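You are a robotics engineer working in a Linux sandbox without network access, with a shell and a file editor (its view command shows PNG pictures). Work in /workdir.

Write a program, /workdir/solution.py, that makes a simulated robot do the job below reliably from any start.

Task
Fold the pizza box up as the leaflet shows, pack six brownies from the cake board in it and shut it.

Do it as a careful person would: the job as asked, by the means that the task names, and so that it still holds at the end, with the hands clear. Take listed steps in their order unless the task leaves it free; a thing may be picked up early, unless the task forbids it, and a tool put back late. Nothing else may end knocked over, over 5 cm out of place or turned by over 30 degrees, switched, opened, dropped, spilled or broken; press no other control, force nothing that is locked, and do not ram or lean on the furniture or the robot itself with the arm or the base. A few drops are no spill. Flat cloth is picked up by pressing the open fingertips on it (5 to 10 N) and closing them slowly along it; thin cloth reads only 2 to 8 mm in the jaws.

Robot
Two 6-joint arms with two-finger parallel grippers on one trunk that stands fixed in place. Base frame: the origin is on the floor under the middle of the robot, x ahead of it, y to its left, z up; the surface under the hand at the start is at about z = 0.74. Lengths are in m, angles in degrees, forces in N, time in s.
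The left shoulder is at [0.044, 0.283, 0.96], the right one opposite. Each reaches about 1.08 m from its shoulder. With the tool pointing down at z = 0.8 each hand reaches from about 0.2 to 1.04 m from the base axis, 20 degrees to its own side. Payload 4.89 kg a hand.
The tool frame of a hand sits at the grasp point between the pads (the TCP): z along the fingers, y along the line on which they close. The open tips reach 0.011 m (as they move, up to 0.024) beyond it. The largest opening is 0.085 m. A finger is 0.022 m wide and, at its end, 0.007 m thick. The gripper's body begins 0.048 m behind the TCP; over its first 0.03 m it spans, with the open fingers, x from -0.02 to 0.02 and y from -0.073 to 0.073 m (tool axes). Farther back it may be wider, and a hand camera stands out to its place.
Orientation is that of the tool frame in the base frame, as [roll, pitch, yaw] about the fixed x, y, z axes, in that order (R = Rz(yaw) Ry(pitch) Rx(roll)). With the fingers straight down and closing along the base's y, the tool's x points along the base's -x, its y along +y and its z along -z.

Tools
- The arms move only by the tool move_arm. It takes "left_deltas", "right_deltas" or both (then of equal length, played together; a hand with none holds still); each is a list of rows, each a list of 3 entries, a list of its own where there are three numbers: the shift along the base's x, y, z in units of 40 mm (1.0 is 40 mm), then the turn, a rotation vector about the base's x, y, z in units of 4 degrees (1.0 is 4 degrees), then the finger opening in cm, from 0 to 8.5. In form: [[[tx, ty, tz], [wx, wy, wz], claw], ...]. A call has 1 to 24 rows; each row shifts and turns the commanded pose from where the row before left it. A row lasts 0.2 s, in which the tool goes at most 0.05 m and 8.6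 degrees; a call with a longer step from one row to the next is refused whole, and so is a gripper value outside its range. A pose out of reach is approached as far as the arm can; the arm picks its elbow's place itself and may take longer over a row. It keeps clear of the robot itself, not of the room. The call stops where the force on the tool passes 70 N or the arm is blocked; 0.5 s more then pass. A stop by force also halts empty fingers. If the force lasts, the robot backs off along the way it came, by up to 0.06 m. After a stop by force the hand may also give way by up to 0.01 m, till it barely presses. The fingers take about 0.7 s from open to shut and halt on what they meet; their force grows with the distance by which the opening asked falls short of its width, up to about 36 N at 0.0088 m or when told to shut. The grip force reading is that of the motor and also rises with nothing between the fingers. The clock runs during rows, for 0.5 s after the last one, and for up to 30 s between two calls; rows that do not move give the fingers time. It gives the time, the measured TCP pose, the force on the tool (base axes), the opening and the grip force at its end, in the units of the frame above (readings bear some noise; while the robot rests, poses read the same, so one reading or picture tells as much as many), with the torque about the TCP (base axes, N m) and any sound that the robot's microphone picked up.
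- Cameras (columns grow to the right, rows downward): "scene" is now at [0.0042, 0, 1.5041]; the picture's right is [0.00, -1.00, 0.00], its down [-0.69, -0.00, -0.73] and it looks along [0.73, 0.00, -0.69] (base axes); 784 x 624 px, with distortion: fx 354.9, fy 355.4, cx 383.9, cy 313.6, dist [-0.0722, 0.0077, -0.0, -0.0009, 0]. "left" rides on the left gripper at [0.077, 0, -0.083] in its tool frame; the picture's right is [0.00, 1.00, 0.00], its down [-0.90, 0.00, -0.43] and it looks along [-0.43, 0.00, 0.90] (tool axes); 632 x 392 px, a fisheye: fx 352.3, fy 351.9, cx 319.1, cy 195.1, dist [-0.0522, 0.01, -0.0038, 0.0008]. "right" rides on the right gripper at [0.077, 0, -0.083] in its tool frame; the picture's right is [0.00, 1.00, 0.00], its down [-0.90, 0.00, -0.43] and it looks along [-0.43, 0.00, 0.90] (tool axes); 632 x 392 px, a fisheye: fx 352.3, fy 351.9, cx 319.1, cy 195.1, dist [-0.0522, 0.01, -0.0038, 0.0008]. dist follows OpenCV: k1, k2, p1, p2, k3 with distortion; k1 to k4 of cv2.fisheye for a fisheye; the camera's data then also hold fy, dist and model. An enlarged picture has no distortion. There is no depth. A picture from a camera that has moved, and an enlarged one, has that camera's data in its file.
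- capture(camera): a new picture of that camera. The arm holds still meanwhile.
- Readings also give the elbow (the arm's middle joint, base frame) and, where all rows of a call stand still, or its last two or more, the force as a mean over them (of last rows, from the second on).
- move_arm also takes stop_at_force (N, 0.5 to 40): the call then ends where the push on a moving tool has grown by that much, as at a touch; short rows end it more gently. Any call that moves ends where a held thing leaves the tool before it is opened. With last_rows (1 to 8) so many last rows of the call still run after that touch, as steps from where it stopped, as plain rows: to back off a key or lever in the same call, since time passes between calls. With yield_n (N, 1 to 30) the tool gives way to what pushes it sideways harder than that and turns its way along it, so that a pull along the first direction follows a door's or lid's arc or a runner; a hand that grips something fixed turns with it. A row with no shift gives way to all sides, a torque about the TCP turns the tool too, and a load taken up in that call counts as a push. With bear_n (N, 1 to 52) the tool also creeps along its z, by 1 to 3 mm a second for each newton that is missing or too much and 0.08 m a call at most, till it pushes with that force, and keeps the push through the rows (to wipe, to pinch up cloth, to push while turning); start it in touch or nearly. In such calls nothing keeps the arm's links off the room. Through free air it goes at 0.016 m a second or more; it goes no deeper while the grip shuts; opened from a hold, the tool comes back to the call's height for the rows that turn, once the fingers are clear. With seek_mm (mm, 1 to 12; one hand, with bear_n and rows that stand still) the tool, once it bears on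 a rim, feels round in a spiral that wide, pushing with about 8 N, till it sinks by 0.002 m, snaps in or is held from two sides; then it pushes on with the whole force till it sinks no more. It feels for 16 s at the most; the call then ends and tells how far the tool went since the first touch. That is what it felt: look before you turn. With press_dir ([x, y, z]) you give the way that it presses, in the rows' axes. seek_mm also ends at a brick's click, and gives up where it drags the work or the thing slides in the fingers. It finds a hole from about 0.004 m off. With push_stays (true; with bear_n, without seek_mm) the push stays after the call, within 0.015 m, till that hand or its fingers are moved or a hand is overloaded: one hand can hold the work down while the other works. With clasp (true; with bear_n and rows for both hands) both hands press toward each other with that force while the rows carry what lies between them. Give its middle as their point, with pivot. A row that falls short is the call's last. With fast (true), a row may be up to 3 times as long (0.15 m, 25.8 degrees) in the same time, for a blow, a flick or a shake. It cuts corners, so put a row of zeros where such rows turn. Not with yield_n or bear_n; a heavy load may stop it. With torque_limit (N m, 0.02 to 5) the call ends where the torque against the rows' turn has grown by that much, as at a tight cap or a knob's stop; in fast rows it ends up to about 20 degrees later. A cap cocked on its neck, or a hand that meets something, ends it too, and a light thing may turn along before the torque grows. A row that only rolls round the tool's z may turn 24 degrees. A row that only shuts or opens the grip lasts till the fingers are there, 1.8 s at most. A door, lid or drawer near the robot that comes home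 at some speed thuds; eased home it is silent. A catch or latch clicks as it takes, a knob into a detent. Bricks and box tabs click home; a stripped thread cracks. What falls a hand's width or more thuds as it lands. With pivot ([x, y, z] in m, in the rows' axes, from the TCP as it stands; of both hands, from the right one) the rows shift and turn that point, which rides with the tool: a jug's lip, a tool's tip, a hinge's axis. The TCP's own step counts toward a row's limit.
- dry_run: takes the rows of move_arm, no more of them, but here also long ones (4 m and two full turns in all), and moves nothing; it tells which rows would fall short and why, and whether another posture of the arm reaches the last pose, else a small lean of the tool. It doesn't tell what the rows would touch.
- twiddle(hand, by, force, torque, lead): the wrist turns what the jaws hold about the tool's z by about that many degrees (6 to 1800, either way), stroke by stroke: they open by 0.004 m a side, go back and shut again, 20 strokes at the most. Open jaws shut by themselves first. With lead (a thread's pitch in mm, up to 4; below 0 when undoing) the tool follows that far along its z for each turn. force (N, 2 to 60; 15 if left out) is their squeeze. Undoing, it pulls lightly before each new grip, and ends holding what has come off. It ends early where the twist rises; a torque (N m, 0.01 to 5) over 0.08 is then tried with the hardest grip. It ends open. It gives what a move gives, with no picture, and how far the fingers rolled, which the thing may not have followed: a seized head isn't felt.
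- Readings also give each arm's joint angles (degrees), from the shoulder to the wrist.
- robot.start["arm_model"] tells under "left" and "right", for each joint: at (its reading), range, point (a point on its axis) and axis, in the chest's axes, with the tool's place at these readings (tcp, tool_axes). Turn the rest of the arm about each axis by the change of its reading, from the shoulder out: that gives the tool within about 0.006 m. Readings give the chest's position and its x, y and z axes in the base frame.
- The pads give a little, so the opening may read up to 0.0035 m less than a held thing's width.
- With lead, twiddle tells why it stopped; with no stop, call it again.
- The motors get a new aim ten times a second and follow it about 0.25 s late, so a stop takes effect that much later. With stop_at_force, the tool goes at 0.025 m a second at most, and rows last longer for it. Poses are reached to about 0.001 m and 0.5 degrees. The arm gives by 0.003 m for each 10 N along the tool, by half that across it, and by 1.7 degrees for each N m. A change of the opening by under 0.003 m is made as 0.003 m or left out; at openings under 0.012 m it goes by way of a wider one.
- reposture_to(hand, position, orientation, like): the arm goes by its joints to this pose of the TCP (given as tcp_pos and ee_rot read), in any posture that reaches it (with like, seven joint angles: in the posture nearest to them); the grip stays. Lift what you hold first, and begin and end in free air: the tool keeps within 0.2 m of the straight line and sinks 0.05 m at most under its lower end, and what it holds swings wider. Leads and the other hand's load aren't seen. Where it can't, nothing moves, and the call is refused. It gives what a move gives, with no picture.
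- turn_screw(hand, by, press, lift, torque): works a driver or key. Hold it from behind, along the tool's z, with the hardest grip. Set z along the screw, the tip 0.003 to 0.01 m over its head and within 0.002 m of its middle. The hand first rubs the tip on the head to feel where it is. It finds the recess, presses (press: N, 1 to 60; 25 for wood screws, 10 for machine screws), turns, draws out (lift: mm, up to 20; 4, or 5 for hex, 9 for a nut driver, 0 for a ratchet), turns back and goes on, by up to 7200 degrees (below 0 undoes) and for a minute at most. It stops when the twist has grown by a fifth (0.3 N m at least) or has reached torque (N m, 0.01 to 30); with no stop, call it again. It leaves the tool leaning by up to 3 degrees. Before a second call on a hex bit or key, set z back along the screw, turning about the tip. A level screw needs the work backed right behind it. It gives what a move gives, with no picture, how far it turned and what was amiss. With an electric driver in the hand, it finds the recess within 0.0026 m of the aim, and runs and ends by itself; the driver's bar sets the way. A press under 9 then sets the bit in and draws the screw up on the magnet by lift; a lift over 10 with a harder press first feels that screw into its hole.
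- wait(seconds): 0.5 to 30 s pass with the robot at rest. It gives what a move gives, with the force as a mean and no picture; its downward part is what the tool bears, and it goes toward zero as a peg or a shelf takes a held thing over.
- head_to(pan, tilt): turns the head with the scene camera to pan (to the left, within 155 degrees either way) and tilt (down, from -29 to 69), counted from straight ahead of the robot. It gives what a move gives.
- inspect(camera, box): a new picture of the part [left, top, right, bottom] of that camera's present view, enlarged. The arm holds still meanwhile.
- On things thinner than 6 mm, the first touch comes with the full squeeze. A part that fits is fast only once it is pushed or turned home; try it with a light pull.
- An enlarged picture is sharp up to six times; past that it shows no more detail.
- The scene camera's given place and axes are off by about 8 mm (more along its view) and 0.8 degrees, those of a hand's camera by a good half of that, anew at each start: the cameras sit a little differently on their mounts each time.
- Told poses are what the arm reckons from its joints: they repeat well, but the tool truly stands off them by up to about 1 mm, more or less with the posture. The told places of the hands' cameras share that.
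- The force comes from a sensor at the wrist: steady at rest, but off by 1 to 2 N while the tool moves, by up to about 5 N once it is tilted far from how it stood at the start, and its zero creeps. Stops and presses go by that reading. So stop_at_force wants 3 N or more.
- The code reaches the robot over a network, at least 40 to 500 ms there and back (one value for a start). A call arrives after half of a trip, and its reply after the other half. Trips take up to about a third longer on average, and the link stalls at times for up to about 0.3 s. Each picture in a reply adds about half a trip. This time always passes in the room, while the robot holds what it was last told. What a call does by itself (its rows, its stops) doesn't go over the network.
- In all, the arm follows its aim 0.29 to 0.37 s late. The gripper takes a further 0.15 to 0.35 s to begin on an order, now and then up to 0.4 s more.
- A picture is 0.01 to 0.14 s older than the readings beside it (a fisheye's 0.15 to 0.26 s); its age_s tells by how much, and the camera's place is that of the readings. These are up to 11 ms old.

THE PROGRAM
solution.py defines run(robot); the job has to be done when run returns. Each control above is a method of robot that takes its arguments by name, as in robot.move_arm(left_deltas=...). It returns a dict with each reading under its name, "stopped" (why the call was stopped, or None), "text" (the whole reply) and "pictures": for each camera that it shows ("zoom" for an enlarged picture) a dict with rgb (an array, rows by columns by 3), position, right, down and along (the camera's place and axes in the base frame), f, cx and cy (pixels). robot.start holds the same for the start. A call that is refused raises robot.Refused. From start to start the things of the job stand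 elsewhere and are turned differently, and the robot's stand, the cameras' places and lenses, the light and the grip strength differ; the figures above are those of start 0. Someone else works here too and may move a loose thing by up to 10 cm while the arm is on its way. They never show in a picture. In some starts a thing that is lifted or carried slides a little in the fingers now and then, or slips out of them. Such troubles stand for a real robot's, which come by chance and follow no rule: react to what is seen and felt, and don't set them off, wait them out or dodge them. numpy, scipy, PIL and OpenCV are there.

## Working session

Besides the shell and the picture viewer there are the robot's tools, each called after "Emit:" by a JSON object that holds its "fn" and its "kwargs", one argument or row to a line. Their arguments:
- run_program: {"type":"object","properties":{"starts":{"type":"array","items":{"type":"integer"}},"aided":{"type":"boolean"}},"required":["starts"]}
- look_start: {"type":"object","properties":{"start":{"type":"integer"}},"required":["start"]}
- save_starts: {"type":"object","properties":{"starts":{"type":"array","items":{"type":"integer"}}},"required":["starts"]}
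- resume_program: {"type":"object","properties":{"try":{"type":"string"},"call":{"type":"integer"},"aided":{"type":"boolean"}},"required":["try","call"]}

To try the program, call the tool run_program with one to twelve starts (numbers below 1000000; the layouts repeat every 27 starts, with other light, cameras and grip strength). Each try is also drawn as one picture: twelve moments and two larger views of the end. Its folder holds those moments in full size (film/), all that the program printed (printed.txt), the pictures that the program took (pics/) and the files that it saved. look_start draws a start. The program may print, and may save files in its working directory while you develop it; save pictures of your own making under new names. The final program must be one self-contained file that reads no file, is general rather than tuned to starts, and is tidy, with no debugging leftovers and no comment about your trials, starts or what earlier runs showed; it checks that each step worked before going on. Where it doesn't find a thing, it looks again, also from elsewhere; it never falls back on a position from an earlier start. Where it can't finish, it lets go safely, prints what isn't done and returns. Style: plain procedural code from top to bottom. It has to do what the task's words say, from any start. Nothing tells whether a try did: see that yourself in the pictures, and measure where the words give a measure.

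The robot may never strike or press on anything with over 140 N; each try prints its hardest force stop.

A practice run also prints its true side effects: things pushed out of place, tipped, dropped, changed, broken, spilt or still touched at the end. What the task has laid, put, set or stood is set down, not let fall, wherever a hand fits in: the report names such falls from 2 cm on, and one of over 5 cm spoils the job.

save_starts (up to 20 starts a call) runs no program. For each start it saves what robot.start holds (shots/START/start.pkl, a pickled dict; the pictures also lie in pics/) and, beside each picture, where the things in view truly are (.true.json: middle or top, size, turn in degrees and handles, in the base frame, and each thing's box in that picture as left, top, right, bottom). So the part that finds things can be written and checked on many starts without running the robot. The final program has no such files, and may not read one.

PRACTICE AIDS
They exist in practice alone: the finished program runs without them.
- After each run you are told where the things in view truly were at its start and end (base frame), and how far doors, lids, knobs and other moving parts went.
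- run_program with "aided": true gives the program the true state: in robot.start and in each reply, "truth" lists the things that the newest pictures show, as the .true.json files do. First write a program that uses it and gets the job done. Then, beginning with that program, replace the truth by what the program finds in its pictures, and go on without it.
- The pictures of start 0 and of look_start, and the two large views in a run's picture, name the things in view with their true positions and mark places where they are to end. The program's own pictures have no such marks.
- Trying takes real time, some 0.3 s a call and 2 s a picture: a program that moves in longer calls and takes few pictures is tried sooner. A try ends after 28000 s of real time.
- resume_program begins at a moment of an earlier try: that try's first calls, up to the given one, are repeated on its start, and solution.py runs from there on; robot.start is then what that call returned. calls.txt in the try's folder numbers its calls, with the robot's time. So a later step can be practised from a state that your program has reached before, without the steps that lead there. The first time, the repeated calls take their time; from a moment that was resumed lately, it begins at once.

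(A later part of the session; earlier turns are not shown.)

```bash
cd /workdir && cat src/c_motion.py; ls runs | tail -12; ls runs/076_start133
```

```text
# ---------------------------------------------------------------- motion, all in the box frame

def box_axes():
    return rot(EZ, S.state['yaw'])


def to_room(point):
    return box_axes() @ point + [S.state['x'], S.state['y'], TABLE]


def to_box(point):
    return box_axes().T @ (np.array(point) - [S.state['x'], S.state['y'], TABLE])


def reached(hand):
    return to_box(S.reading[hand + '_tcp_pos'])


def aimed(hand):
    return to_box(S.aim[hand][0])


def force(hand):
    return box_axes().T @ S.reading[hand + '_ft_force']


def grip(hand):
    return S.reading[hand + '_grip_width']


def sync(hand):
    """Takes the hand's measured pose as the one that the next rows start from."""
    turn = Rotation.from_euler('xyz', S.reading[hand + '_ee_rot'], degrees=True).as_matrix()
    S.aim[hand][:2] = np.array(S.reading[hand + '_tcp_pos']), turn


def leg(hand, point, turn=None, opening=None):
    """Shift, rotation vector and opening that lead from the hand's aim to a waypoint, its new aim."""
    old_point, old_turn, old_opening = S.aim[hand]
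    S.aim[hand] = [old_point if point is None else to_room(point),
                   old_turn if turn is None else box_axes() @ turn,
                   old_opening if opening is None else opening]
    spin = Rotation.from_matrix(S.aim[hand][1] @ old_turn.T).as_rotvec(degrees=True)
    return S.aim[hand][0] - old_point, spin, float(S.aim[hand][2])


def move(paths, step=0.04, turn=8.0, **options):
    """Plays a list of waypoints (point, tool axes, opening) for each hand in paths; None keeps a value.

    Returns why the robot stopped early, or None.
    """
    rows = {hand: [] for hand in paths}
    for i in range(max(map(len, paths.values()))):
        legs = {hand: leg(hand, *path[min(i, len(path) - 1)]) for hand, path in paths.items()}
        size = max(max(np.linalg.norm(shift) / step, np.linalg.norm(spin) / turn) for shift, spin, _ in legs.values())
        count = max(1, int(np.ceil(size - 1e-6)))
        for hand, (shift, spin, opening) in legs.items():
            rows[hand] += [[(shift / count / 0.04).tolist(), (spin / count / 4).tolist(), opening]] * count
    if 'press_dir' in options:
        options['press_dir'] = (box_axes() @ options['press_dir']).tolist()
    for first in range(0, max(map(len, rows.values())), 24):
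        S.reading = S.robot.move_arm(**{hand + '_deltas': rows[hand][first:first + 24] for hand in rows}, **options)
        S.clicks += S.reading['text'].count('click')
        if S.reading['stopped']:
            break
    stopped = S.reading['stopped']
    for hand in paths:
        astray = np.linalg.norm(reached(hand) - aimed(hand)) > 0.004 and np.linalg.norm(force(hand)) < 4
        if stopped or astray or 'bear_n' in options:
            sync(hand)
    if stopped and 'left the tool' in stopped:
        raise Slipped('something slipped in the fingers')
    if stopped and 'stop_at_force' not in options:
        raise Failed('the arm was stopped: ' + stopped)
    return stopped


def shift(hand, offset, opening=None, **options):
    return move({hand: [(aimed(hand) + offset, None, opening)]}, **options)


def jaws(hand, opening):
    move({hand: [(None, None, opening)]})


def rise(hands, height):
    """Takes the hands straight up, till their TCPs are at least that high."""
    for _ in range(3):
        low = [hand for hand in hands if reached(hand)[2] < height - 0.01]
        with suppress(Slipped):
            if low:
                move({hand: [((*aimed(hand)[:2], height),)] for hand in low})


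def bear(hand, newtons, direction=-EZ, rows=6):
    """Presses with a force that stays until this hand is moved again."""
    move({hand: [(None,)] * rows}, bear_n=newtons, push_stays=True, press_dir=direction)


def touch_card(hand):
    """Lowers the fingertips on to a panel that lies on the table."""
    move({hand: [((*aimed(hand)[:2], 0.04),)]}, step=0.02)
    if not shift(hand, -0.04 * EZ, step=0.002, stop_at_force=4):
        raise Failed('there is no card under the fingers')


def pin(hand, newtons):
    """Holds the box down from where the hand hovers, and looks where it lies now."""
    touch_card(hand)
    bear(hand, newtons)
    require(look() < 0.015, 'the box moved as it was being held down')


def hover(paths, anywhere=False):
    """Follows the waypoints, and the box too for as long as it is seen to have moved."""
    move(paths)
    for _ in range(4):
        moved = look()
        require(anywhere or in_place(0.03, 9), 'the box is not where it was put')
        for hand in paths:
            if np.linalg.norm(S.aim[hand][0] - S.reading[hand + '_tcp_pos']) > 0.002:
                sync(hand)
        move({hand: path[-1:] for hand, path in paths.items()})
        if moved < 0.005:
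            return
    raise Failed('the box does not lie still')


def park(hands=HANDS):
    rise(hands, 0.2)
    move({hand: [(to_box(PARKED[hand]), down(-S.state['yaw']))] for hand in hands})


def require(condition, trouble):
    if not condition:
        raise Failed(trouble)


def in_place(distance, angle):
    """Is the box this near to the place chosen for the work?"""
    x, y, yaw = (S.work[key] - S.state[key] for key in POSE)
    return np.hypot(x, y) < distance and abs(yaw) < angle


def holds_card(hand):
    return 0.0012 < grip(hand) < 0.005


def take_panel(hand, holding, angles, opening, back):
    """Feels for a loose panel at one angle after another, and tells at which it is gripped.

    holding(angle, opening, back) is the waypoint that lies back from the grip at that angle.
    """
    for angle in angles:
        move({hand: [holding(angle, opening, back)]})
        if not move({hand: [holding(angle, opening)]}, step=0.01, stop_at_force=8):
            jaws(hand, 0)
            if holds_card(hand):
                return angle
            jaws(hand, opening)
        move({hand: [holding(angle, opening, back)]})
    raise Failed('the fingers do not find a panel')


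# ---------------------------------------------------------------- looking

POSE = {'x': 0.03, 'y': 0.03, 'yaw': 5.0}


def mount(camera, size):
    return {(camera, i): size * (0.008 if i < 3 else 0.8) for i in range(6)}


def snapshot(camera):
    S.robot.wait(seconds=0.5)
    return prepared(S.robot.capture(camera=camera)['pictures'][camera], camera)


def turn_head(pan, tilt):
    S.reading = S.robot.head_to(pan=pan, tilt=tilt)
    S.scene = snapshot('scene')


def zoom(middle, half):
    """An enlarged picture of the head camera that reaches half to each side of a point in the room."""
    limit = np.array(S.scene['rgb'].shape[1::-1]) - 1
    size = half * S.scene['f'] / np.linalg.norm(middle - S.scene['position']) * np.array([1, 0.8])
    centre = np.clip(project(S.scene, S.state, middle), size, limit - size)
    box = [int(value) for value in (*(centre - size), *(centre + size))]
    return prepared(S.robot.inspect(camera='scene', box=box)['pictures']['zoom'], 'scene', S.tones)


def zoom_on_box(wider=0.0):
    corners = outline(S.state)
    return zoom((corners.min(0) + corners.max(0)) / 2, np.ptp(corners[:, 1]) / 2 + 0.08 + wider)


def expect(angles, loose=True):
    """Notes how hinges stand now; the loose ones are fitted anew in every picture."""
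    S.state.update(angles)
    S.loose = (S.loose - set(angles)) | (set(angles) if loose else set())


def folds(stride):
    """The box as it is thought to lie, with every slope that its loose walls and lid might have."""
    keys = [key for key in ('front', 'back', 'lid') if key in S.loose]
    return [{**S.state, **dict(zip(keys, slopes))} for slopes in product(range(0, 91, stride), repeat=len(keys))]


def fit_box(pic, starts, reaches=(0.012, 0.005, 0.002), beat=0):
    """Fits the box to a picture from each start, and takes over the best match if more than beat points match."""
    spread = {**POSE, **dict.fromkeys(sorted(S.loose, key=str), 8.0)}
    state, matches = max((fit([pic], start, spread, reaches) for start in starts), key=lambda result: result[1])
    if matches > beat:
        S.state.update({key: state[key] for key in (*POSE, 'front', 'back', 'lid')})
    return max(matches, beat)


def locate(pic, beat=0):
    """Looks for the box all over a picture."""
    start = search(pic, [S.state, *folds(30)], S.state['yaw'] + np.arange(-60, 61, 5.0), 0.18)
    return fit_box(pic, [start], (0.02, 0.012, 0.005, 0.002), beat)


def look():
    """Finds the box anew and tells how far any corner of its floor is from where it was thought to be."""
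    corners = [(s * HALF_X, e * HALF_Y, 0) for s in (-1, 1) for e in (-1, 1)]
    before = [to_room(corner) for corner in corners]
    pic = zoom_on_box()
    starts = [S.state]
    if S.loose & {'front', 'back', 'lid'}:
        starts.append(max(folds(6), key=lambda state: cover(pic, state)))
    matches = fit_box(pic, starts)
    require(matches > 100 or locate(zoom_on_box(0.14), 1.5 * matches), 'the box is not to be seen')
    return max(np.linalg.norm(to_room(corner) - place) for corner, place in zip(corners, before))


def view_from_above(x, y, yaw):
    """A picture that the left hand's camera takes from high over this place."""
    point = np.array([x, y, TABLE + 0.34]) - down(yaw) @ [0.077, 0, -0.083]
    move({'left': [(to_box(point), down(yaw - S.state['yaw']), 8.5)]})
    return snapshot('left')


def look_round():
    """Finds the box when it may be anywhere, if need be with the left hand's camera."""
    if not locate(zoom_on_box(0.25)):
        locate(view_from_above(0.6, S.state['y'] + 0.05, 0))
        park(['left'])
    look()


def find_blank(attempt):
    """Finds the flat blank and, from views of it from three sides, how the cameras sit on their mounts."""
    park()
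    turn_head(8 + 8 * attempt, 44)
    S.state = search(S.scene, [dict(S.state, x=0.7, y=0.15)], np.arange(-90, 90, 5.0), 0.3 + 0.1 * attempt)
    S.tones = tones(zoom_on_box(-0.08)['rgb'])
    S.state = fit([zoom_on_box()], S.state, POSE, (0.025, 0.012, 0.005))[0]
    x, y, _ = to_room((0, 0.075, 0))
    views = [view_from_above(min(x, 0.7), y - 0.21, 80), view_from_above(min(x - 0.1, 0.66), y, 0),
             view_from_above(min(x, 0.7), y + 0.21, -80)]
    park(['left'])
    state = search(views[1], [S.state], S.state['yaw'] + np.arange(-6, 7, 3.0), 0.12)
    state = fit(views, state, POSE, (0.025, 0.015, 0.01))[0]
    state, seen_by_hand = fit(views, state, {**POSE, **mount('left', 0.6)})
    state, seen_by_head = fit([zoom_on_box()], state, mount('scene', 1), (0.04, 0.025, 0.012, 0.005, 0.002))
    believable = all(abs(state[key]) < 4 * spread for key, spread in mount('scene', 1).items())
    require(seen_by_hand and seen_by_head and believable, 'the flat box is not to be seen')
    S.state = state


def brownies_near(middle, half):
    return find_brownies(zoom(middle, half + 0.03), S.state, S.board_corners, middle, half)


def table_edge():
    """How far ahead the table begins in front of the board; 0 if that is not to be seen."""
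    middle = np.array([0.6, S.board[1] + 0.02, TABLE])
    pic = zoom(middle, 0.22)
    grid, uv, _ = level_view(pic, S.state, middle, 0.11, 0.002)
    off_table = (sample(pic['bare'], uv).mean(1) < 0.3) & (grid[:, 0, 0] < S.board_corners[:, 0].min())
    return max(grid[off_table, 0, 0] + 0.025, default=0)


def find_board(attempt):
    """Finds the six brownies, from them the outline of their board, and the table's edge."""
    if attempt:
        turn_head(8 - 5 * attempt, 44)
    rough = brownies_near(np.array([0.75, S.state['y'] - 0.3 - 0.05 * attempt, TABLE]), 0.38)
    require(rough, 'no brownie is to be seen')
    S.board = np.median([place for place, _ in rough], 0)
    places = np.array([place[:2] for place, _ in brownies_near(S.board, 0.19 + 0.04 * attempt)], np.float32)
    require(len(places) >= len(SLOTS), 'six brownies are not to be seen')
    middle, size, turn = cv2.minAreaRect(places)
    S.board_corners = cv2.boxPoints((middle, np.add(size, 0.075), turn))
    S.edge = table_edge()
072_start125
072_start126
072_start127
076_start128
076_start133
076_start134
076_start213
076_start224
076_start237
076_start238
076_start239
076_start252
calls.txt
film
film.png
log.txt
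pics
printed.txt
snap.pkl
solution.py
```

```bash
cd /workdir && cat src/e_lid.py
```

```text
# ---------------------------------------------------------------- back wall, lid, wings and flap

def on_front_wall(tilt, opening=0, above=0.0):
    return tilted(np.array([0, -0.0828, 0.048 + above]), tilt), rot(EX, tilt) @ down(), opening


def take_tray():
    """Grips the finished front wall with the right hand."""
    if S.tray_held:
        return
    rise(['right'], 0.14)
    hover({'right': [on_front_wall(0, 4, 0.1), on_front_wall(0, 4, 0.06)]}, anywhere=True)
    touched = move({'right': [on_front_wall(0, 4)]}, step=0.005, stop_at_force=8)
    require(not touched, 'the fingers do not fit over the front wall')
    jaws('right', 0)
    require(0.005 < grip('right') < 0.012, 'the front wall is not between the fingers')
    S.tray_held = True


def tilt_tray(tilt):
    if tilt != S.state['tilt']:
        move({'right': [on_front_wall(a) for a in np.linspace(S.state['tilt'], tilt, 9)[1:]]})
        S.state['tilt'] = tilt


def slide_tray():
    """Takes the box by its front wall and, unless it is there, slides it to the place of work."""
    take_tray()
    require(grip('right') > 0.005, 'the front wall slipped from the fingers')
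    if not in_place(0.01, 3):
        tilt_tray(0)
        S.state.update(S.work)
        move({'right': [on_front_wall(0)]}, step=0.012, turn=3)


def release_tray():
    if S.tray_held:
        tilt_tray(0)
        jaws('right', 3)
        S.tray_held = False
        rise(['right'], 0.14)


def tuck_back_ear(attempt, s):
    """Creases a back ear further, so that it doesn't stand in the back wall's way."""
    move({'left': [((0, 0.2, 0.2), down(), 0)]})
    slide_tray()
    look()

    def pushing(a, height=0.022):
        along, behind = np.array([-s * sin(a), cos(a), 0]), np.array([s * cos(a), sin(a), 0])
        room = CARD / 2 + FINGER * abs(behind[0]) + 0.0135 * abs(behind[1])
        return (np.array([s * HALF_X, EAR_Y, height + TIP]) + 0.04 * along + room * behind,)

    move({'left': [pushing(65, 0.09), pushing(65)]})
    move({'left': [pushing(a) for a in np.linspace(65, 174, 14)]})
    move({'left': [pushing(a) for a in np.linspace(174, 80, 8)] + [pushing(80, 0.09)]})
    expect({('ear', s, 1): 91}, False)


def raise_lid(attempt):
    """Tips the box so that the flap lifts off the table, and raises lid and back wall from beneath."""
    if attempt:
        for s in (-1, 1):
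            tuck_back_ear(attempt, s)
    turn = down(0, (0, 1), 45)

    def beneath(a):
        return np.array([0, HALF_Y, CARD / 2]) + 0.225 * across(a) - 0.006 * across(a + 90) + TIP * across(45), turn

    move({'left': [((0, 0.2, 0.26), None, 0), ((0, 0.41, 0.24), turn)]})
    tilt_tray(14 + 2 * attempt)
    expect({'back': S.state['back'], 'lid': S.state['lid']})
    move({'left': [((0, 0.41, 0.075),), ((0, 0.335, 0.075),)]})
    move({'left': [beneath(a) for a in np.linspace(18, 35, 7)],
          'right': [on_front_wall(a) for a in np.linspace(S.state['tilt'] - 2, 0, 7)]})
    S.state['tilt'] = 0
    move({'left': [beneath(a) for a in range(40, 101, 5)]})
    move({'left': [beneath(a) for a in range(90, 19, -10)]})
    shift('left', 0.11 * across(10))
    rise(['left'], 0.3)
    expect({'back': 28, 'lid': 3})
    look()
    require(S.state['back'] > 10, 'the back wall does not come up')


def lid_frame(back, lid, tilt=0):
    """The middle of the lid's crease, the direction along the lid and that out of its inner face."""
    crease = tilted(np.array([0, HALF_Y, CARD / 2]) + WALL * across(back), tilt)
    return crease, across(tilt + back + lid), across(tilt + back + lid + 90)


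def offer_lid():
    """Tips the box so that the left hand can get at the lid's edges, and looks where they are."""
    slide_tray()
    tilt_tray(18)
    look()


def fold_wing(attempt, s):
    """Takes a wing by its front corner and creases it past square."""
    offer_lid()
    crease, along, inward = lid_frame(S.state['back'], S.state['lid'], S.state['tilt'])

    def holding(a, opening, back=0.0):
        out = s * cos(a) * EX + sin(a) * inward
        z = -(cos(8) * along + sin(8) * out)
        x = -s * (cos(8) * out - sin(8) * along)
        corner = crease + s * WING_X * EX + 0.125 * along + 0.031 * out
        return corner - z * (TIP + back), tool(z, np.cross(z, x)), opening

    first = take_panel('left', holding, (0, 35, 60), 6.5, 0.12)
    expect({('wing', s): 55})
    move({'left': [holding(a, 0) for a in np.linspace(first, 110, 17)[1:]]})
    held = holds_card('left')
    move({'left': [holding(a, 0) for a in np.linspace(110, 55, 8)[1:]]})
    jaws('left', 2.5)
    move({'left': [holding(55, 2.5, 0.12)]})
    require(held, 'a wing slipped from the fingers')


def fold_flap(attempt):
    """Takes the flap and creases it past square while the box comes down level."""
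    offer_lid()
    back, lid, tilt = (S.state[key] for key in ('back', 'lid', 'tilt'))

    def holding(done, a, opening, off=0.0):
        tipped, slope = tilt * (1 - done), back + (12 - back) * done
        crease, along, _ = lid_frame(slope, lid, tipped)
        way = tipped + slope + lid + a
        return crease + LID * along + (0.022 + TIP + off) * across(way), rot(EX, way - 90) @ down(), opening

    first = take_panel('left', lambda *grasp: holding(0, *grasp), (0, 35, 60), 6.5, 0.08)
    expect({'flap': 65, 'back': 19, 'lid': 5})
    shares = np.linspace(0, 1, 20)[1:]
    move({'left': [holding(done, first + (125 - first) * done, 0) for done in shares],
          'right': [on_front_wall(tilt * (1 - done)) for done in shares]})
    S.state['tilt'] = 0
    held = holds_card('left')
    move({'left': [holding(1, a, 0) for a in np.linspace(125, 64, 10)[1:]]})
    jaws('left', 3)
    move({'left': [holding(1, 64, 3, 0.07)]})
    rise(['left'], 0.28)
    require(held, 'the flap slipped from the fingers')


# ---------------------------------------------------------------- brownies

def step_aside():
    """Takes the right hand to where it hides neither box nor board."""
    rise(['right'], 0.14)
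    move({'right': [(to_box((0.66, S.board[1] - 0.27, 0.96)), down(90), 6.4)]})


def bring_tray(attempt):
    """Sets the box beside the board, well on the table, where the right hand reaches both."""
    park(['left'])
    release_tray()
    step_aside()
    find_board(attempt)
    y = S.board_corners[:, 1].max() + 0.11
    farthest = min(0.79, RIGHT_BASE[0] - 0.033 + np.sqrt(0.9 ** 2 - (y - 0.02 - RIGHT_BASE[1]) ** 2))
    S.work.update(x=max(0.7, min(S.edge + HALF_X + 0.02, farthest)), y=y, yaw=0.0)
    slide_tray()
    release_tray()


def survey():
    """The slots that are filled, and the brownies that stand anywhere else."""
    step_aside()
    look()
    require(in_place(0.03, 9), 'the box is not where it was put')
    inside = [brownie for brownie in brownies_near(to_room((0, 0, 0)), 0.14) if in_box(brownie[0], S.state)]
    for half in (0.19, 0.28, 0.38):
        loose = [brownie for brownie in brownies_near(S.board, half) if not in_box(brownie[0], S.state)]
        if len(inside) + len(loose) >= len(SLOTS):
            break
    filled, loose = [], loose[:max(1, len(SLOTS) - len(inside))]
    for place, yaw in inside:
        slots = [slot for slot in SLOTS if (np.abs(to_box(place)[:2] - slot[:2]) < (0.011, 0.008)).all()]
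        filled += slots
        if not slots:
            loose.append((place, yaw))
    return filled, loose


def at_brownie(brownie, lean, above=0.0, opening=None):
    """The right hand at a brownie's place and turn in the room, or that much higher."""
    spin = rot(EZ, brownie[1] - S.state['yaw'])
    offset = (above + S.sag + 0.003 + FINGER * sin(lean)) * EZ + GRIP_TIP * across(90 + lean)
    return to_box(brownie[0]) + spin @ offset, spin @ down(90, (0, -1), lean), opening


def on_floor(x, y):
    return to_room((x, y, CARD)), S.state['yaw']


def holds_brownie():
    return np.mean([S.robot.wait(seconds=0.5)['right_finger_force'] for _ in range(4)]) > 0.4


def check_grasp():
    """Finds how far the brownie has slid down in the fingers, by the pattern on its top."""
    first, place = S.grasp
    steps = np.linspace(-0.016, 0.016, 33)
    top = np.stack(np.meshgrid(steps, steps, [BROWNIE_HEIGHT]), -1)[:, :, 0] + place

    def patch(pic, drop):
        return sample(pic['rgb'][..., 1], project(first, S.state, top - drop * EZ)).ravel()

    now = snapshot('right')
    likeness, drop = max((np.corrcoef(patch(first, 0), patch(now, drop))[0, 1] - 10 * drop, drop)
                         for drop in np.arange(0, BROWNIE_HEIGHT, 0.0005))
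    if likeness > 0.45:
        S.sag = drop
    else:
        require(holds_brownie(), 'a brownie slipped from the fingers')


def carry(waypoint, **options):
    """Moves the right hand with a brownie. So light a grip gives false alarms, so it goes on if it can."""
    for _ in range(5):
        try:
            return move({'right': [waypoint]}, **options)
        except Slipped:
            require(holds_brownie(), 'a brownie slipped from the fingers')
    raise Failed('the fingers do not keep still on a brownie')


def lower(brownie, lean, above):
    """Lowers a brownie by feel to that height over a place; it touches early if it has slid."""
    for _ in range(4):
        waypoint = at_brownie(brownie, lean, above)
        if not carry(waypoint, step=0.0035, stop_at_force=4) or reached('right')[2] < waypoint[0][2] + 0.0025:
            return
        check_grasp()
    raise Failed("something is in a brownie's way")


def set_down(brownie, lean):
    lower(brownie, lean, 0.001)
    move({'right': [(None, None, 5.0)] * 4})


def pick_up(brownie, lean):
    """Takes a brownie with a light grip; returns where it stood when the hand had come."""
    S.sag = 0.0
    for _ in range(3):
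        move({'right': [at_brownie(brownie, lean, 0.1, 6.4)]})
        place = brownie[0]
        brownie = min(brownies_near(place, 0.15), key=lambda seen: np.linalg.norm(seen[0] - place), default=brownie)
        if np.linalg.norm(brownie[0] - place) < 0.005:
            break
    sync('right')
    move({'right': [at_brownie(brownie, lean, 0.06 if in_box(brownie[0], S.state) else 0.03)]}, step=0.025)
    touched = move({'right': [at_brownie(brownie, lean)]}, step=0.004, stop_at_force=4)
    require(not touched, 'the fingers do not fit over a brownie')
    jaws('right', 4.9)
    carry((None, None, 4.15))
    require(holds_brownie(), 'no brownie is between the fingers')
    S.grasp = snapshot('right'), brownie[0]
    return brownie


def pack_brownie(attempt, slot):
    """Takes a brownie, first any that has strayed into the box, and sets it down in a slot."""
    filled, loose = survey()
    if slot in filled:
        return
    require(loose, 'no brownie is to be seen')
    x, y, lowered = slot
    lean = 14 if y > 0 else 0

    def over_walls(brownie):
        return at_brownie(brownie, lean, TABLE + WALL + (0.021 if attempt else 0.015) - brownie[0][2])

    loose.sort(key=lambda seen: in_box(seen[0], S.state) + np.linalg.norm(seen[0][:2] - RIGHT_BASE))
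    taken = pick_up(loose[-1], lean)
    try:
        carry(over_walls(taken), step=0.015)
        check_grasp()
        require(S.sag < 0.006, 'a brownie slid in the fingers')
        carry(over_walls(on_floor(x, lowered)), step=0.025)
        check_grasp()
        look()
        require(in_place(0.03, 9), 'the box is not where it was put')
        carry(over_walls(on_floor(x, lowered)), step=0.025)
        lower(on_floor(x, lowered), lean, 0.006)
    except Failed:
        if holds_brownie():
            if np.linalg.norm((aimed('right') - over_walls(taken)[0])[:2]) > 0.01:
                carry(((*aimed('right')[:2], over_walls(taken)[0][2]),), step=0.015)
                carry(over_walls(taken), step=0.025)
            set_down(taken, lean)
        raise
    carry(at_brownie(on_floor(x, y), lean, 0.003), step=0.005)
    set_down(on_floor(x, y), lean)
    require(slot in survey()[0], 'a brownie is not in its place')


# ---------------------------------------------------------------- shutting

def palm(back, lid, out, far, slant, lean, off=0.0):
    """The open left hand: one fingertip lies on the lid's back, the other is at X = far.

    With slant, the far one reaches round the lid's edge on to the wing.
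    """
    crease, along, inward = lid_frame(back, lid)
    line = cos(slant) * EX + sin(slant) * inward
    z = -across(90 - lean)
    turn = tool(z - line * (z @ line), line)
    room = 0.001 + off + FINGER * abs(turn[:, 0] @ inward)
    near = crease + out * along + EX * (far - 0.085 * line[0]) - inward * room
    return near + 0.0425 * line - 0.011 * turn[:, 2], turn, 8.5


def on_near_wing(back, lid, x):
    crease, along, inward = lid_frame(back, lid)
    turn = rot(EX, 15) @ down(0, (-1, 0), 25)
    return crease + 0.11 * along + 0.023 * inward + x * EX + turn @ [FINGER, 0, -TIP], turn, 0


def tuck_wings(attempt):
    """Swings the lid over with the left hand while both wings are held in, till they are inside the sides."""
    step_aside()
    look()
    back, lid = S.state['back'], S.state['lid']
    if back > 85 and lid > 50:
        return
    bent = np.clip(lid + 5, 13, 35)
    point, turn, opening = palm(back - 7, lid, 0.142, 0.0425, 0, 55)
    waiting = on_near_wing(80, bent, -0.16)
    hover({'left': [((0, 0.42, 0.26), turn, opening), (point + [0, 0.1, 0.03], turn, opening)],
           'right': [(waiting[0] + 0.05 * EZ, *waiting[1:])]})
    move({'left': [(point + [0, 0.06, 0.02],), (point,)]})
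    move({'left': [palm(*slopes, 0.142, 0.0425, 0, 55) for slopes in np.linspace((back, lid), (80, bent), 13)]})
    move({'left': [palm(80, bent, 0.11, 0.122, 0, 55)]}, step=0.015)

    def squeezing(slopes, x):
        return {'left': [palm(*pair, 0.11, x, 21, min(55, 180 - sum(pair))) for pair in slopes],
                'right': [on_near_wing(*pair, -x) for pair in slopes]}

    move(squeezing([(80, bent)], 0.122), step=0.015, turn=4)
    move(squeezing([(80, bent)], 0.088), step=0.005)
    swing = [*np.linspace((80, bent), (90, max(25, bent)), 7), *np.linspace((90, max(25, bent)), (90, 65), 13)[1:]]
    jammed = move(squeezing(swing[1:], 0.088), stop_at_force=14)
    move({'left': [(aimed('left') + 0.027 * EX,)], 'right': [(aimed('right') - 0.027 * EX,)]}, step=0.006)
    move({'left': [(aimed('left') + 0.05 * across(60),)], 'right': [((-0.16, -0.13, 0.18),)]})
    if not jammed:
        expect({'back': 90, 'lid': 63, ('wing', -1): 88, ('wing', 1): 88})
    step_aside()
    look()
    require(S.state['back'] > 85 and S.state['lid'] > 50, 'the wings do not go in between the sides')


def shoehorn(lid, flap):
    """The shut right fingers on the outside of the flap, above the front wall's top."""
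    crease, along, _ = lid_frame(90, lid)
    way, turn = 90 + lid + flap, down(90, (0, -1), 15)
    top = crease + LID * along
    point = top + across(way) * min(0.032, (top[2] - 0.066) / -sin(way)) - CARD / 2 * across(way + 90)
    return point + turn @ [FINGER, 0, -TIP], turn, 0


def shut_lid(attempt):
    """Lowers the lid while the right hand guides the flap in behind the front wall, then presses it home."""
    expect({'back': 90, ('wing', -1): 88, ('wing', 1): 88}, False)
    point, turn, _ = shoehorn(70, 50)
    hover({'left': [palm(90, 60, 0.1, 0.0425, 0, 25, 0.05)], 'right': [(point + [0, -0.1, 0.06], turn, 0)]})
    move({'left': [palm(90, 72, 0.1, 0.0425, 0, 25)]}, step=0.01, turn=4)
    move({'right': [(point + [0, -0.02, 0.03],), (point,)]})
    move({'right': [shoehorn(70, flap) for flap in range(55, 110, 6)]})
    angles = np.linspace(70, 80, 6)[1:]
    move({'left': [palm(90, a + 2 + 0.2 * (a - 70), 0.1, 0.0425, 0, 25) for a in angles],
          'right': [shoehorn(a, 179 - a) for a in angles]})
    move({'right': [(aimed('right') + [0, -0.03, 0.005],), (aimed('right') + [-0.05, -0.15, 0.1],)]}, step=0.02)
    move({'left': [palm(90, a, 0.1, 0.0425, 0, 25) for a in (86, 88, 90)]}, step=0.005)
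    move({'left': [(None,)] * 8}, bear_n=12, press_dir=-EZ)
    home = reached('left')[2] < 0.069
    park()
    require(home, 'the lid does not go down')
    expect({'flap': 89}, False)
    expect({'lid': 90})
    look()
    require(S.state['lid'] > 86, 'the lid does not stay shut')


# ---------------------------------------------------------------- the job

def clear_hands():
    """Lets go of whatever is held and takes both hands out of the way."""
    for hand in HANDS:
        sync(hand)
    for hand in HANDS:
        with suppress(*S.troubles):
            if hand == 'right' and S.tray_held:
                release_tray()
            elif 0.0012 < grip(hand) < 0.02:
                jaws(hand, 3)
                shift(hand, -0.05 * box_axes().T @ S.aim[hand][1][:, 2])
            elif 0.035 < grip(hand) < 0.046:
                jaws(hand, 5)
        with suppress(*S.troubles):
            rise([hand], 0.22)
    S.tray_held, S.state['tilt'] = False, 0
    with suppress(*S.troubles):
        park()


def recover():
    """Looks where the box has got to and, if need be, brings it back to the place of work."""
    look_round()
    if in_place(0.015, 5):
        return
    if S.rolled:
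        slide_tray()
        release_tray()
    elif S.state['side', -1] > 45:
        slide_by_side()
    else:
        slide_blank()


STEPS = [
    ('finding the flat box', find_blank, ()),
    ('finding the brownies', find_board, ()),
    ('freeing the flat box', free_blank, ()),
    ('laying the flat box within reach', place_blank, ()),
    *[('folding up the sides', fold_side, (s,)) for s in (-1, 1)],
    *[('folding in the ears', fold_ear, (s, e)) for e in (1, -1) for s in (-1, 1)],
    ('raising the front wall', lift_front, ()),
    ('creasing the inner wall', bend_inner_wall, ()),
    ('rolling the front wall over', roll_front, ()),
    *[('tucking in the back ears', tuck_back_ear, (s,)) for s in (-1, 1)],
    ('raising the lid', raise_lid, ()),
    *[('folding in the wings', fold_wing, (s,)) for s in (-1, 1)],
    ('folding in the flap', fold_flap, ()),
    ('bringing the box to the board', bring_tray, ()),
    *[('packing the brownies', pack_brownie, (slot,)) for slot in SLOTS],
    ('tucking in the wings', tuck_wings, ()),
    ('shutting the lid', shut_lid, ()),
]


def begin(robot):
    S.robot, S.reading = robot, robot.start
    S.troubles = (Failed, robot.Refused, ValueError, cv2.error)
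    S.aim = {hand: [None, None, 8.5] for hand in HANDS}
    for hand in HANDS:
        sync(hand)
    S.state = dict.fromkeys(['tilt', *POSE, *HINGES, *mount('scene', 0), *mount('left', 0), *mount('right', 0)], 0.0)
    S.board_corners = S.tones = None
    S.work, S.loose, S.clicks, S.rolled, S.tray_held = {}, set(), 0, False, False


def carry_out(step, arguments):
    """Tries a step up to four times; returns what went wrong if it never worked."""
    for attempt in range(4):
        try:
            if attempt and S.work:
                recover()
            step(attempt, *arguments)
            return None
        except S.troubles as error:
            trouble = error
            clear_hands()
    return trouble


def run(robot):
    begin(robot)
    for number, (_, step, arguments) in enumerate(STEPS):
        trouble = carry_out(step, arguments)
        if trouble:
            undone = dict.fromkeys(name for name, _, _ in STEPS[number:])
            print(f'Stopped because {trouble}. Not done: {", ".join(undone)}.')
            return
    print('The box is folded, packed with six brownies and shut.')
```

```bash
cd /workdir && cat src/a_model.py src/b_vision.py
```

```text
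"""Fold the pizza box, pack six brownies into it and shut it.

Box frame: the origin is on the table under the middle of the box's floor, X runs
across the box away from the robot, Y from the front wall to the lid, Z up.
Lengths are in m, angles in degrees, finger openings in cm.
"""
from contextlib import suppress
from itertools import product
from types import SimpleNamespace

import cv2
import numpy as np
from scipy.optimize import least_squares
from scipy.spatial.transform import Rotation

EX, EY, EZ = np.eye(3)
TABLE = 0.74
CARD = 0.002
HALF_X, HALF_Y = 0.0964, 0.0856     # half size of the box's floor
WALL = 0.0526                       # height of the walls
WALL_TOP = 0.0057                   # strip between the front wall and the inner wall
INNER_X = 0.0922                    # half width of the inner wall
EAR_Y = 0.0827                      # creases of the ears
LID, WING_X = 0.1623, 0.092         # length and half width of the lid
BROWNIE, BROWNIE_HEIGHT, BOARD = 0.044, 0.02, 0.01
TIP = 0.0242                        # from the TCP to the end of the shut fingers
FINGER = 0.011                      # half width of a finger
GRIP_TIP = 0.0202                   # from the TCP to the fingertips when they hold a brownie
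WOOD_TONE, CARD_TONE = 0.32, 0.83   # ratio of blue to red, to which all pictures are brought
# Place of each brownie on the floor, and the Y at which it is lowered before it goes there.
SLOTS = [(x, y, lowered) for y, lowered in ((0.054, 0.045), (0.006, -0.006), (-0.043, -0.047)) for x in (0.033, -0.033)]
HANDS = ('left', 'right')
RIGHT_BASE = (0.06, -0.42)
PARKED = {'left': (0.55, 0.55, 1.05), 'right': (0.55, -0.5, 1.05)}

S = SimpleNamespace()


class Failed(Exception):
    """A step did not work."""


class Slipped(Failed):
    """The gripper reports that what it held has left it."""


# ---------------------------------------------------------------- geometry

def unit(v):
    v = np.asarray(v, float)
    return v / np.linalg.norm(v)


def sin(deg):
    return np.sin(np.radians(deg))


def cos(deg):
    return np.cos(np.radians(deg))


def rot(axis, deg):
    x, y, z = unit(axis)
    k = np.array([[0, -z, y], [z, 0, -x], [-y, x, 0]])
    return np.eye(3) + sin(deg) * k + (1 - cos(deg)) * k @ k


def across(deg):
    """The direction that lies deg above +Y."""
    return np.array([0, cos(deg), sin(deg)])


def tilted(point, deg):
    """Where a point of the box goes when the box is tipped on its lower front edge."""
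    edge = np.array([0, -HALF_Y - CARD / 2, 0])
    return edge + rot(EX, deg) @ (point - edge)


def tool(z, y):
    """Tool axes with the fingers along z and the jaws closing as near to y as they can."""
    z = unit(z)
    y = unit(y - z * (y @ z))
    return np.column_stack([np.cross(y, z), y, z])


def down(yaw=0, toward=(0, 1), lean=0):
    """Fingers down and turned by yaw, then the wrist leant toward a level direction."""
    return rot(np.cross(EZ, [*toward, 0]), lean) @ rot(EZ, yaw) @ tool(-EZ, EY)


def mirrored(half):
    return half + [(-x, y) for x, y in half[::-1]]


def make_panels():
    """name: (parent, point on the crease, direction away from it, outline on the flat blank)"""
    top = HALF_Y + WALL
    inner = top + WALL_TOP
    end = top + LID
    rim = HALF_X + WALL
    panels = {
        'floor': (None, None, None, mirrored([(HALF_X, -HALF_Y), (HALF_X, HALF_Y)])),
        'front': ('floor', (0, -HALF_Y), (0, -1), mirrored([(HALF_X, -top), (HALF_X, -HALF_Y)])),
        'top': ('front', (0, -top), (0, -1), mirrored([(0.0933, -inner), (0.0933, -top)])),
        'inner': ('top', (0, -inner), (0, -1), mirrored([(INNER_X, -0.195), (INNER_X, -inner)])),
        'back': ('floor', (0, HALF_Y), (0, 1), mirrored([(HALF_X, HALF_Y), (HALF_X, top)])),
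        'lid': ('back', (0, top), (0, 1), mirrored([(WING_X, top), (WING_X, end)])),
        'flap': ('lid', (0, end), (0, 1), mirrored([(0.0874, end), (0.0774, 0.346)])),
    }
    wing = [(0, 5.5), (9.5, 8.5), (18.5, 13.7), (26.7, 23), (33, 31.5), (45.5, 54.3), (45.5, 139), (0, 159)]
    ear = [(0.0985, EAR_Y), (0.1474, EAR_Y), (0.1474, 0.127), (0.133, 0.142), (0.0985, 0.142)]
    for s in (-1, 1):
        side = [(HALF_X, -EAR_Y), (rim, -EAR_Y), (rim, EAR_Y), (HALF_X, EAR_Y)]
        panels['side', s] = ('floor', (s * HALF_X, 0), (s, 0), [(s * x, y) for x, y in side])
        panels['wing', s] = ('lid', (s * WING_X, 0), (s, 0),
                             [(s * (WING_X + t / 1000), top + y / 1000) for t, y in wing])
        for e in (-1, 1):
            panels['ear', s, e] = (('side', s), (0, e * EAR_Y), (0, e), [(s * x, e * y) for x, y in ear])
    return panels


def rim_points(outline, gap=0.004):
    """Points along a flat outline and the outward direction at each."""
    corners = np.array([(x, y, 0) for x, y in outline], float)
    points, outward = [], []
    for a, b in zip(corners, np.roll(corners, -1, 0)):
        n = max(1, int(np.linalg.norm(b - a) / gap))
        out = unit(np.cross(b - a, EZ))
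        out *= np.sign(out @ (a - corners.mean(0)))
        points += [a + (b - a) * (i + 0.5) / n for i in range(n)]
        outward += [out] * n
    return np.array(points), np.array(outward)


PANELS = make_panels()
RIMS = {name: rim_points(panel[3]) for name, panel in PANELS.items()}
HINGES = [name for name in PANELS if name != 'floor']


def panel_frames(box):
    """For each panel the turn and shift that take it from the flat blank into the room."""
    turn = rot(EZ, box['yaw'])
    floor = turn @ tilted(CARD / 2 * EZ, box['tilt']) + [box['x'], box['y'], TABLE]
    frames = {'floor': (turn @ rot(EX, box['tilt']), floor)}
    for name in HINGES:
        parent, point, away, _ = PANELS[name]
        turn, shift = frames[parent]
        fold = rot((away[1], -away[0], 0), box[name])
        point = np.array([*point, 0])
        frames[name] = (turn @ fold, shift + turn @ (point - fold @ point))
    return frames


def block(middle, yaw):
    """Points on the bevelled corners of a brownie."""
    corners = np.array(list(product((-0.5, 0.5), repeat=3)))
    size = np.array([BROWNIE, BROWNIE, BROWNIE_HEIGHT])
    return np.vstack([corners * (size - 0.005 * (1 - axis)) for axis in np.eye(3)]) @ rot(EZ, yaw).T + middle


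def in_box(place, box):
    """Is this place in the room over the box's floor?"""
    return (np.abs((place - [box['x'], box['y'], 0]) @ rot(EZ, box['yaw']))[:2] < (HALF_X, HALF_Y)).all()


def outline(box):
    """The corners of all panels, in the room."""
    return np.array([turn @ (x, y, 0) + shift
                     for name, (turn, shift) in panel_frames(box).items() for x, y in PANELS[name][3]])


# ---------------------------------------------------------------- vision

def camera_frame(pic, state):
    """Place and axes of a picture's camera, corrected for how it sits on its mount."""
    error = np.array([state[pic['camera'], i] for i in range(6)])
    axes = np.array([pic['right'], pic['down'], pic['along']], float)
    turn = Rotation.from_rotvec(error[3:], degrees=True).as_matrix()
    return pic['position'] + error[:3] @ axes, turn @ axes


def project(pic, state, points):
    place, axes = camera_frame(pic, state)
    x, y, z = np.moveaxis((np.asarray(points) - place) @ axes.T, -1, 0)
    if pic.get('model') == 'fisheye':
        r = np.hypot(x, y) + 1e-9
        t = np.arctan2(r, z)
        scale = t * np.polyval([*pic['dist'][::-1], 1], t * t) / r
        a, b = x * scale, y * scale
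    else:
        a, b = x / np.maximum(z, 1e-3), y / np.maximum(z, 1e-3)
        if 'dist' in pic:
            k1, k2, p1, p2, k3 = pic['dist']
            r2 = a * a + b * b
            scale = np.polyval([k3, k2, k1, 1], r2)
            a, b = (a * scale + 2 * p1 * a * b + p2 * (r2 + 2 * a * a),
                    b * scale + 2 * p2 * a * b + p1 * (r2 + 2 * b * b))
    return np.stack([pic['f'] * a + pic['cx'], pic.get('fy', pic['f']) * b + pic['cy']], -1)


def sample(image, uv):
    uv = uv.astype(np.float32)
    return cv2.remap(image, uv[..., 0], uv[..., 1], cv2.INTER_LINEAR)


def opened(mask, size):
    return cv2.morphologyEx(mask, cv2.MORPH_OPEN, np.ones((size, size), np.uint8))


def rim_of(mask, width):
    return cv2.dilate(mask, np.ones((2 * width + 1,) * 2, np.uint8)) - mask


def tones(rgb):
    """The ratio of blue to red in the wood and in the card of a picture that shows both."""
    red, _, blue = cv2.split(cv2.resize(rgb, None, fx=0.25, fy=0.25, interpolation=cv2.INTER_AREA) + 1.0)
    ratios = (blue / red)[(red > 0.5 * np.median(red)) & (blue < 1.5 * red)]
    wood, card = WOOD_TONE, CARD_TONE
    for _ in range(4):
        paler = ratios > (wood + card) / 2
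        wood, card = np.median(np.r_[wood, ratios[~paler]]), np.median(np.r_[card, ratios[paler]])
    return wood, card


def prepared(pic, camera, known_tones=None):
    """Adds to a picture which pixels look like card, like wood and like the bare table, whatever its colour cast."""
    pic = dict(pic, camera=camera, position=np.array(pic['position']))
    wood, card = known_tones or tones(pic['rgb'])
    red, _, blue = cv2.split(cv2.GaussianBlur(pic['rgb'].astype(np.float32), (0, 0), 0.8))
    blue = np.float32(WOOD_TONE * red + (blue - wood * red) * (CARD_TONE - WOOD_TONE) / (card - wood))
    level = np.median(red) + 1
    pic['whiteness'] = (blue - 0.55 * red) / level
    pic['card'] = ((blue > 0.62 * red) & (blue < 1.25 * red) & (red > 0.4 * level)).astype(np.float32)
    pic['wood'] = ((blue < 0.58 * red) & (red > 0.35 * level)).astype(np.float32)
    pic['bare'] = opened(pic['wood'] * (red > 0.55 * level), 3 + 2 * int(pic['f'] / 600))
    return pic


def level_view(pic, state, middle, half, cell):
    """A square grid on the level plane through middle, with its rows along x.

    Returns each cell's place and pixel, and a function that tells in which cells points appear.
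    """
    eye, _ = camera_frame(pic, state)
    steps = np.arange(-half, half, cell)
    grid = np.stack([*np.meshgrid(steps, steps, indexing='ij'), np.zeros((len(steps),) * 2)], -1) + middle

    def to_cells(points):
        seen = eye + (points - eye) * (middle[2] - eye[2]) / (points[:, 2:] - eye[2])
        return ((seen - grid[0, 0]) / cell)[:, 1::-1]

    return grid, project(pic, state, grid), to_cells


def silhouette(frames, to_pixels, shape):
    mask = np.zeros(shape, np.uint8)
    for name, (turn, shift) in frames.items():
        corners = np.array([(x, y, 0) for x, y in PANELS[name][3]])
        steps = np.linspace(0, 1, 4, endpoint=False)[:, None]
        dense = corners[:, None] + steps * (np.roll(corners, -1, 0) - corners)[:, None]
        uv = to_pixels(dense.reshape(-1, 3) @ turn.T + shift)
        cv2.fillPoly(mask, [np.round(uv * 8).astype(np.int32)], 1, shift=3)
    return mask


def find_edges(pic, state, reach):
    """Looks across the box's expected silhouette for the edge between card and wood.

    Returns per panel the points of its outline whose edge was found, the direction of the
    search and the edge's place along it; and the share of the outline that lies on wood.
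    """
    frames = panel_frames(state)
    place, _ = camera_frame(pic, state)
    height, width = pic['card'].shape
    mask = silhouette(frames, lambda p: project(pic, state, p), (height, width))
    mask = mask.astype(np.float32)
    found, on_wood = {}, []
    for name, (turn, shift) in frames.items():
        points, outward = RIMS[name]
        facing = np.sign(turn[:, 2] @ (place - shift - turn @ points.mean(0)))
        points = points + facing * CARD / 2 * EZ
        room = points @ turn.T + shift
        uv = project(pic, state, room)
        along = project(pic, state, room + 0.001 * np.cross(outward, EZ) @ turn.T) - uv
        out = project(pic, state, room + 0.001 * outward @ turn.T) - uv
        normal = along[:, ::-1] * [1, -1] / (np.linalg.norm(along, axis=1)[:, None] + 1e-9)
        normal *= np.sign((normal * out).sum(1))[:, None]
        per_mm = 0.001 * pic['f'] / np.linalg.norm(room.mean(0) - place)
        near = max(3.0, 2.5 * per_mm)
        probe = sample(mask, uv[:, None] + normal[:, None] * np.array([-1, 1, 2])[:, None] * near)
        keep = (probe[:, 0] > 0.5) & (probe[:, 1:].max(1) < 0.5)
        keep &= ((uv > 6) & (uv < [width - 6, height - 6])).all(1)
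        if not keep.any():
            continue
        points, uv, normal = points[keep], uv[keep], normal[keep]
        on_wood += list(sample(pic['bare'], (uv - normal * near)[:, None])[:, 0])
        span = max(2.0, reach * 1000 * per_mm) + near
        offsets = np.arange(-span, span, 0.5)
        line = uv[:, None] + normal[:, None] * offsets[:, None]
        white, card, wood = (sample(pic[key], line) for key in ('whiteness', 'card', 'wood'))
        k = int(near * 2)
        drop = (white[:, k - 3:-k - 3] - white[:, k + 3:-k + 3]) * (card[:, :-2 * k] * wood[:, 2 * k:] > 0.5)
        best = np.clip(drop.argmax(1), 1, drop.shape[1] - 2)
        before, peak, after = (drop[np.arange(len(best)), best + i] for i in (-1, 0, 1))
        good = (peak > 0.1) & (before > 0) & (after > 0) & (peak >= np.maximum(before, after))
        edge = offsets[k + best] + 0.25 * (after - before) / (2 * peak - before - after + 1e-9)
        found[name] = (points[good], normal[good], ((normal * uv).sum(1) + edge)[good], per_mm)
    return found, np.mean(on_wood) if on_wood else 1.0


def fit(pics, state, spread, reaches=(0.012, 0.005, 0.002)):
    """Adjusts the entries of state named in spread (with their prior spreads) to the pictures.

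    Returns the new state and how many points of the outline match, or 0 if it doesn't fit.
    """
    keys, widths = list(spread), np.array(list(spread.values()))
    prior = np.array([state[key] for key in keys])

    def at(steps):
        return {**state, **dict(zip(keys, prior + steps * widths))}

    def misses(steps, edges):
        trial = at(steps)
        frames = panel_frames(trial)
        result = [np.zeros(0)]
        for pic, (found, _) in zip(pics, edges):
            if not any(len(entry[0]) for entry in found.values()):
                continue
            room = np.vstack([found[n][0] @ frames[n][0].T + frames[n][1] for n in found])
            normal, place = (np.concatenate([entry[i] for entry in found.values()]) for i in (1, 2))
            per_mm = np.mean([entry[3] for entry in found.values()])
            result.append(((project(pic, trial, room) * normal).sum(1) - place) / per_mm)
        return np.concatenate(result)

    steps = np.zeros(len(keys))
    for reach in reaches:
        edges = [find_edges(pic, at(steps), reach) for pic in pics]
        soft = max(0.4, 200 * reach)
        steps = least_squares(lambda x: np.r_[soft * np.arcsinh(misses(x, edges) / soft), 2 * x], steps).x
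    close = np.abs(misses(steps, edges)) < 1.2
    matches = close.sum() > 25 * len(pics) and close.mean() > 0.5 and max(e[1] for e in edges) < 0.12
    return at(steps), close.sum() * matches


def cover(pic, state):
    """How much card the box's silhouette covers, less a penalty for bare table."""
    inside = silhouette(panel_frames(state), lambda p: project(pic, state, p), pic['card'].shape) > 0
    return pic['card'][inside].sum() - 2 * pic['bare'][inside].sum()


def search(pic, states, yaws, reach):
    """Of these ways to be folded and turned, the one that explains the picture best, at its best place within reach."""
    origin = np.array([states[0]['x'], states[0]['y'], TABLE])
    margin, cell = 100, 0.004
    grid, uv, to_cells = level_view(pic, states[0], origin, reach + margin * cell, cell)
    card, bare = (sample(pic[key], uv) for key in ('card', 'bare'))
    corner = to_cells(origin[None]) - margin
    best = (-np.inf, None)
    for state, yaw in product(states, yaws):
        mask = silhouette(panel_frames({**state, 'yaw': yaw}), lambda p: to_cells(p) - corner, (2 * margin + 1,) * 2)
        inside, around = (np.float32(part / part.sum()) for part in (mask, rim_of(mask, 4)))
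        scores = cv2.matchTemplate(card - 2 * bare, inside, cv2.TM_CCORR)
        _, score, _, (j, i) = cv2.minMaxLoc(scores + cv2.matchTemplate(bare, around, cv2.TM_CCORR))
        if score > best[0]:
            x, y, _ = grid[margin + i, margin + j]
            best = (score, {**state, 'x': x, 'y': y, 'yaw': yaw})
    return best[1]


def tints(pic):
    """Per pixel: is it like cake, is it like cake or shadow, and how green is it beside the table's wood?"""
    rgb = cv2.GaussianBlur(pic['rgb'].astype(np.float32), (0, 0), 1.0) + 1
    red, green, _ = cv2.split(rgb / np.median(rgb[pic['bare'] > 0], 0))
    cake = (green < 0.62) & (green < 0.92 * red)
    dark = cake | (green < 0.53) & (green < 1.12 * red)
    return cake.astype(np.float32), dark.astype(np.float32), green / red


def shape_of(points, size):
    """A mask of the hull of points given in pixels."""
    mask = np.zeros(size, np.uint8)
    cv2.fillPoly(mask, [cv2.convexHull(np.round(points * 8).astype(np.int32))], 1, shift=3)
    return mask


def fit_brownie(evidence, grid, to_cells, cell):
    """The cell near this one, and the turn, at which a brownie's silhouette has most cake inside and least around."""
    reach, margin = 25, 55
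    size = 2 * (reach + margin) + 1
    window = np.pad(evidence, reach + margin)[cell[0]:cell[0] + size, cell[1]:cell[1] + size]
    best = (-np.inf,)
    for yaw in range(-45, 45, 2):
        mask = shape_of(to_cells(block(grid[cell], yaw)) - cell[::-1] + margin, (2 * margin + 1,) * 2)
        scores = cv2.matchTemplate(window, (mask - 0.8 * rim_of(mask, 4)).astype(np.float32), cv2.TM_CCORR)
        _, score, _, (j, i) = cv2.minMaxLoc(scores / mask.sum())
        best = max(best, (score, yaw, i, j))
    _, yaw, i, j = best
    return tuple(np.clip(np.add(cell, (i, j)) - reach, 0, len(grid) - 1)), yaw


def share(image, where):
    return image[where].sum() / max(1, where.sum())


def find_brownies(pic, state, board, middle, half):
    """Middle of the underside and turn of each brownie that is within half of middle, the clearest first.

    board holds the corners of the cake board, if they are known.
    """
    eye, _ = camera_frame(pic, state)
    up = BROWNIE_HEIGHT / 2 * EZ
    grid, uv, to_cells = level_view(pic, state, np.array([*middle[:2], TABLE + BOARD]) + up, half, 0.001)
    cake, dark, greenness, bare, card = (sample(image, uv) for image in (*tints(pic), pic['bare'], pic['card']))
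    evidence = cake + dark - 1
    untried = np.uint8(cv2.blur(bare + card, (120, 120)) > 0.2)
    on_box = silhouette(panel_frames(state), to_cells, cake.shape)
    brownies = []
    while True:
        _, density, _, (j, i) = cv2.minMaxLoc(cv2.blur(np.maximum(evidence, 0), (40, 40)) * untried)
        if density < 0.5:
            return brownies
        cv2.circle(untried, (j, i), 20, 0, -1)
        cell, yaw = fit_brownie(evidence, grid, to_cells, (i, j))
        place = grid[cell]
        mask = shape_of(to_cells(block(place, yaw)), cake.shape)
        inside, around = mask > 0, rim_of(mask, 9) > rim_of(mask, 4) + on_box
        near = around & ((grid - place)[..., :2] @ (eye - place)[:2] > 0)
        whole = share(evidence > 0, inside)
        on_wood = share(bare, around) > 0.4 and share(bare + dark, near) > 0.7 and share(bare, near) > 0.2
        if whole > 0.6 and share(dark, inside) > 0.72 and in_box(place, state):
            level = TABLE + CARD
        elif whole > 0.76 and on_wood:
            on_board = board is not None and cv2.pointPolygonTest(board, tuple(place[:2]), False) > 0
            level = TABLE + BOARD * (on_board or share(greenness > 1.025, near & (bare > 0)) > 0.5)
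        else:
            continue
        brownies.append((eye + (place - eye) * (level + up[2] - eye[2]) / (place[2] - eye[2]) - up, yaw))
        evidence[inside] = 0
```

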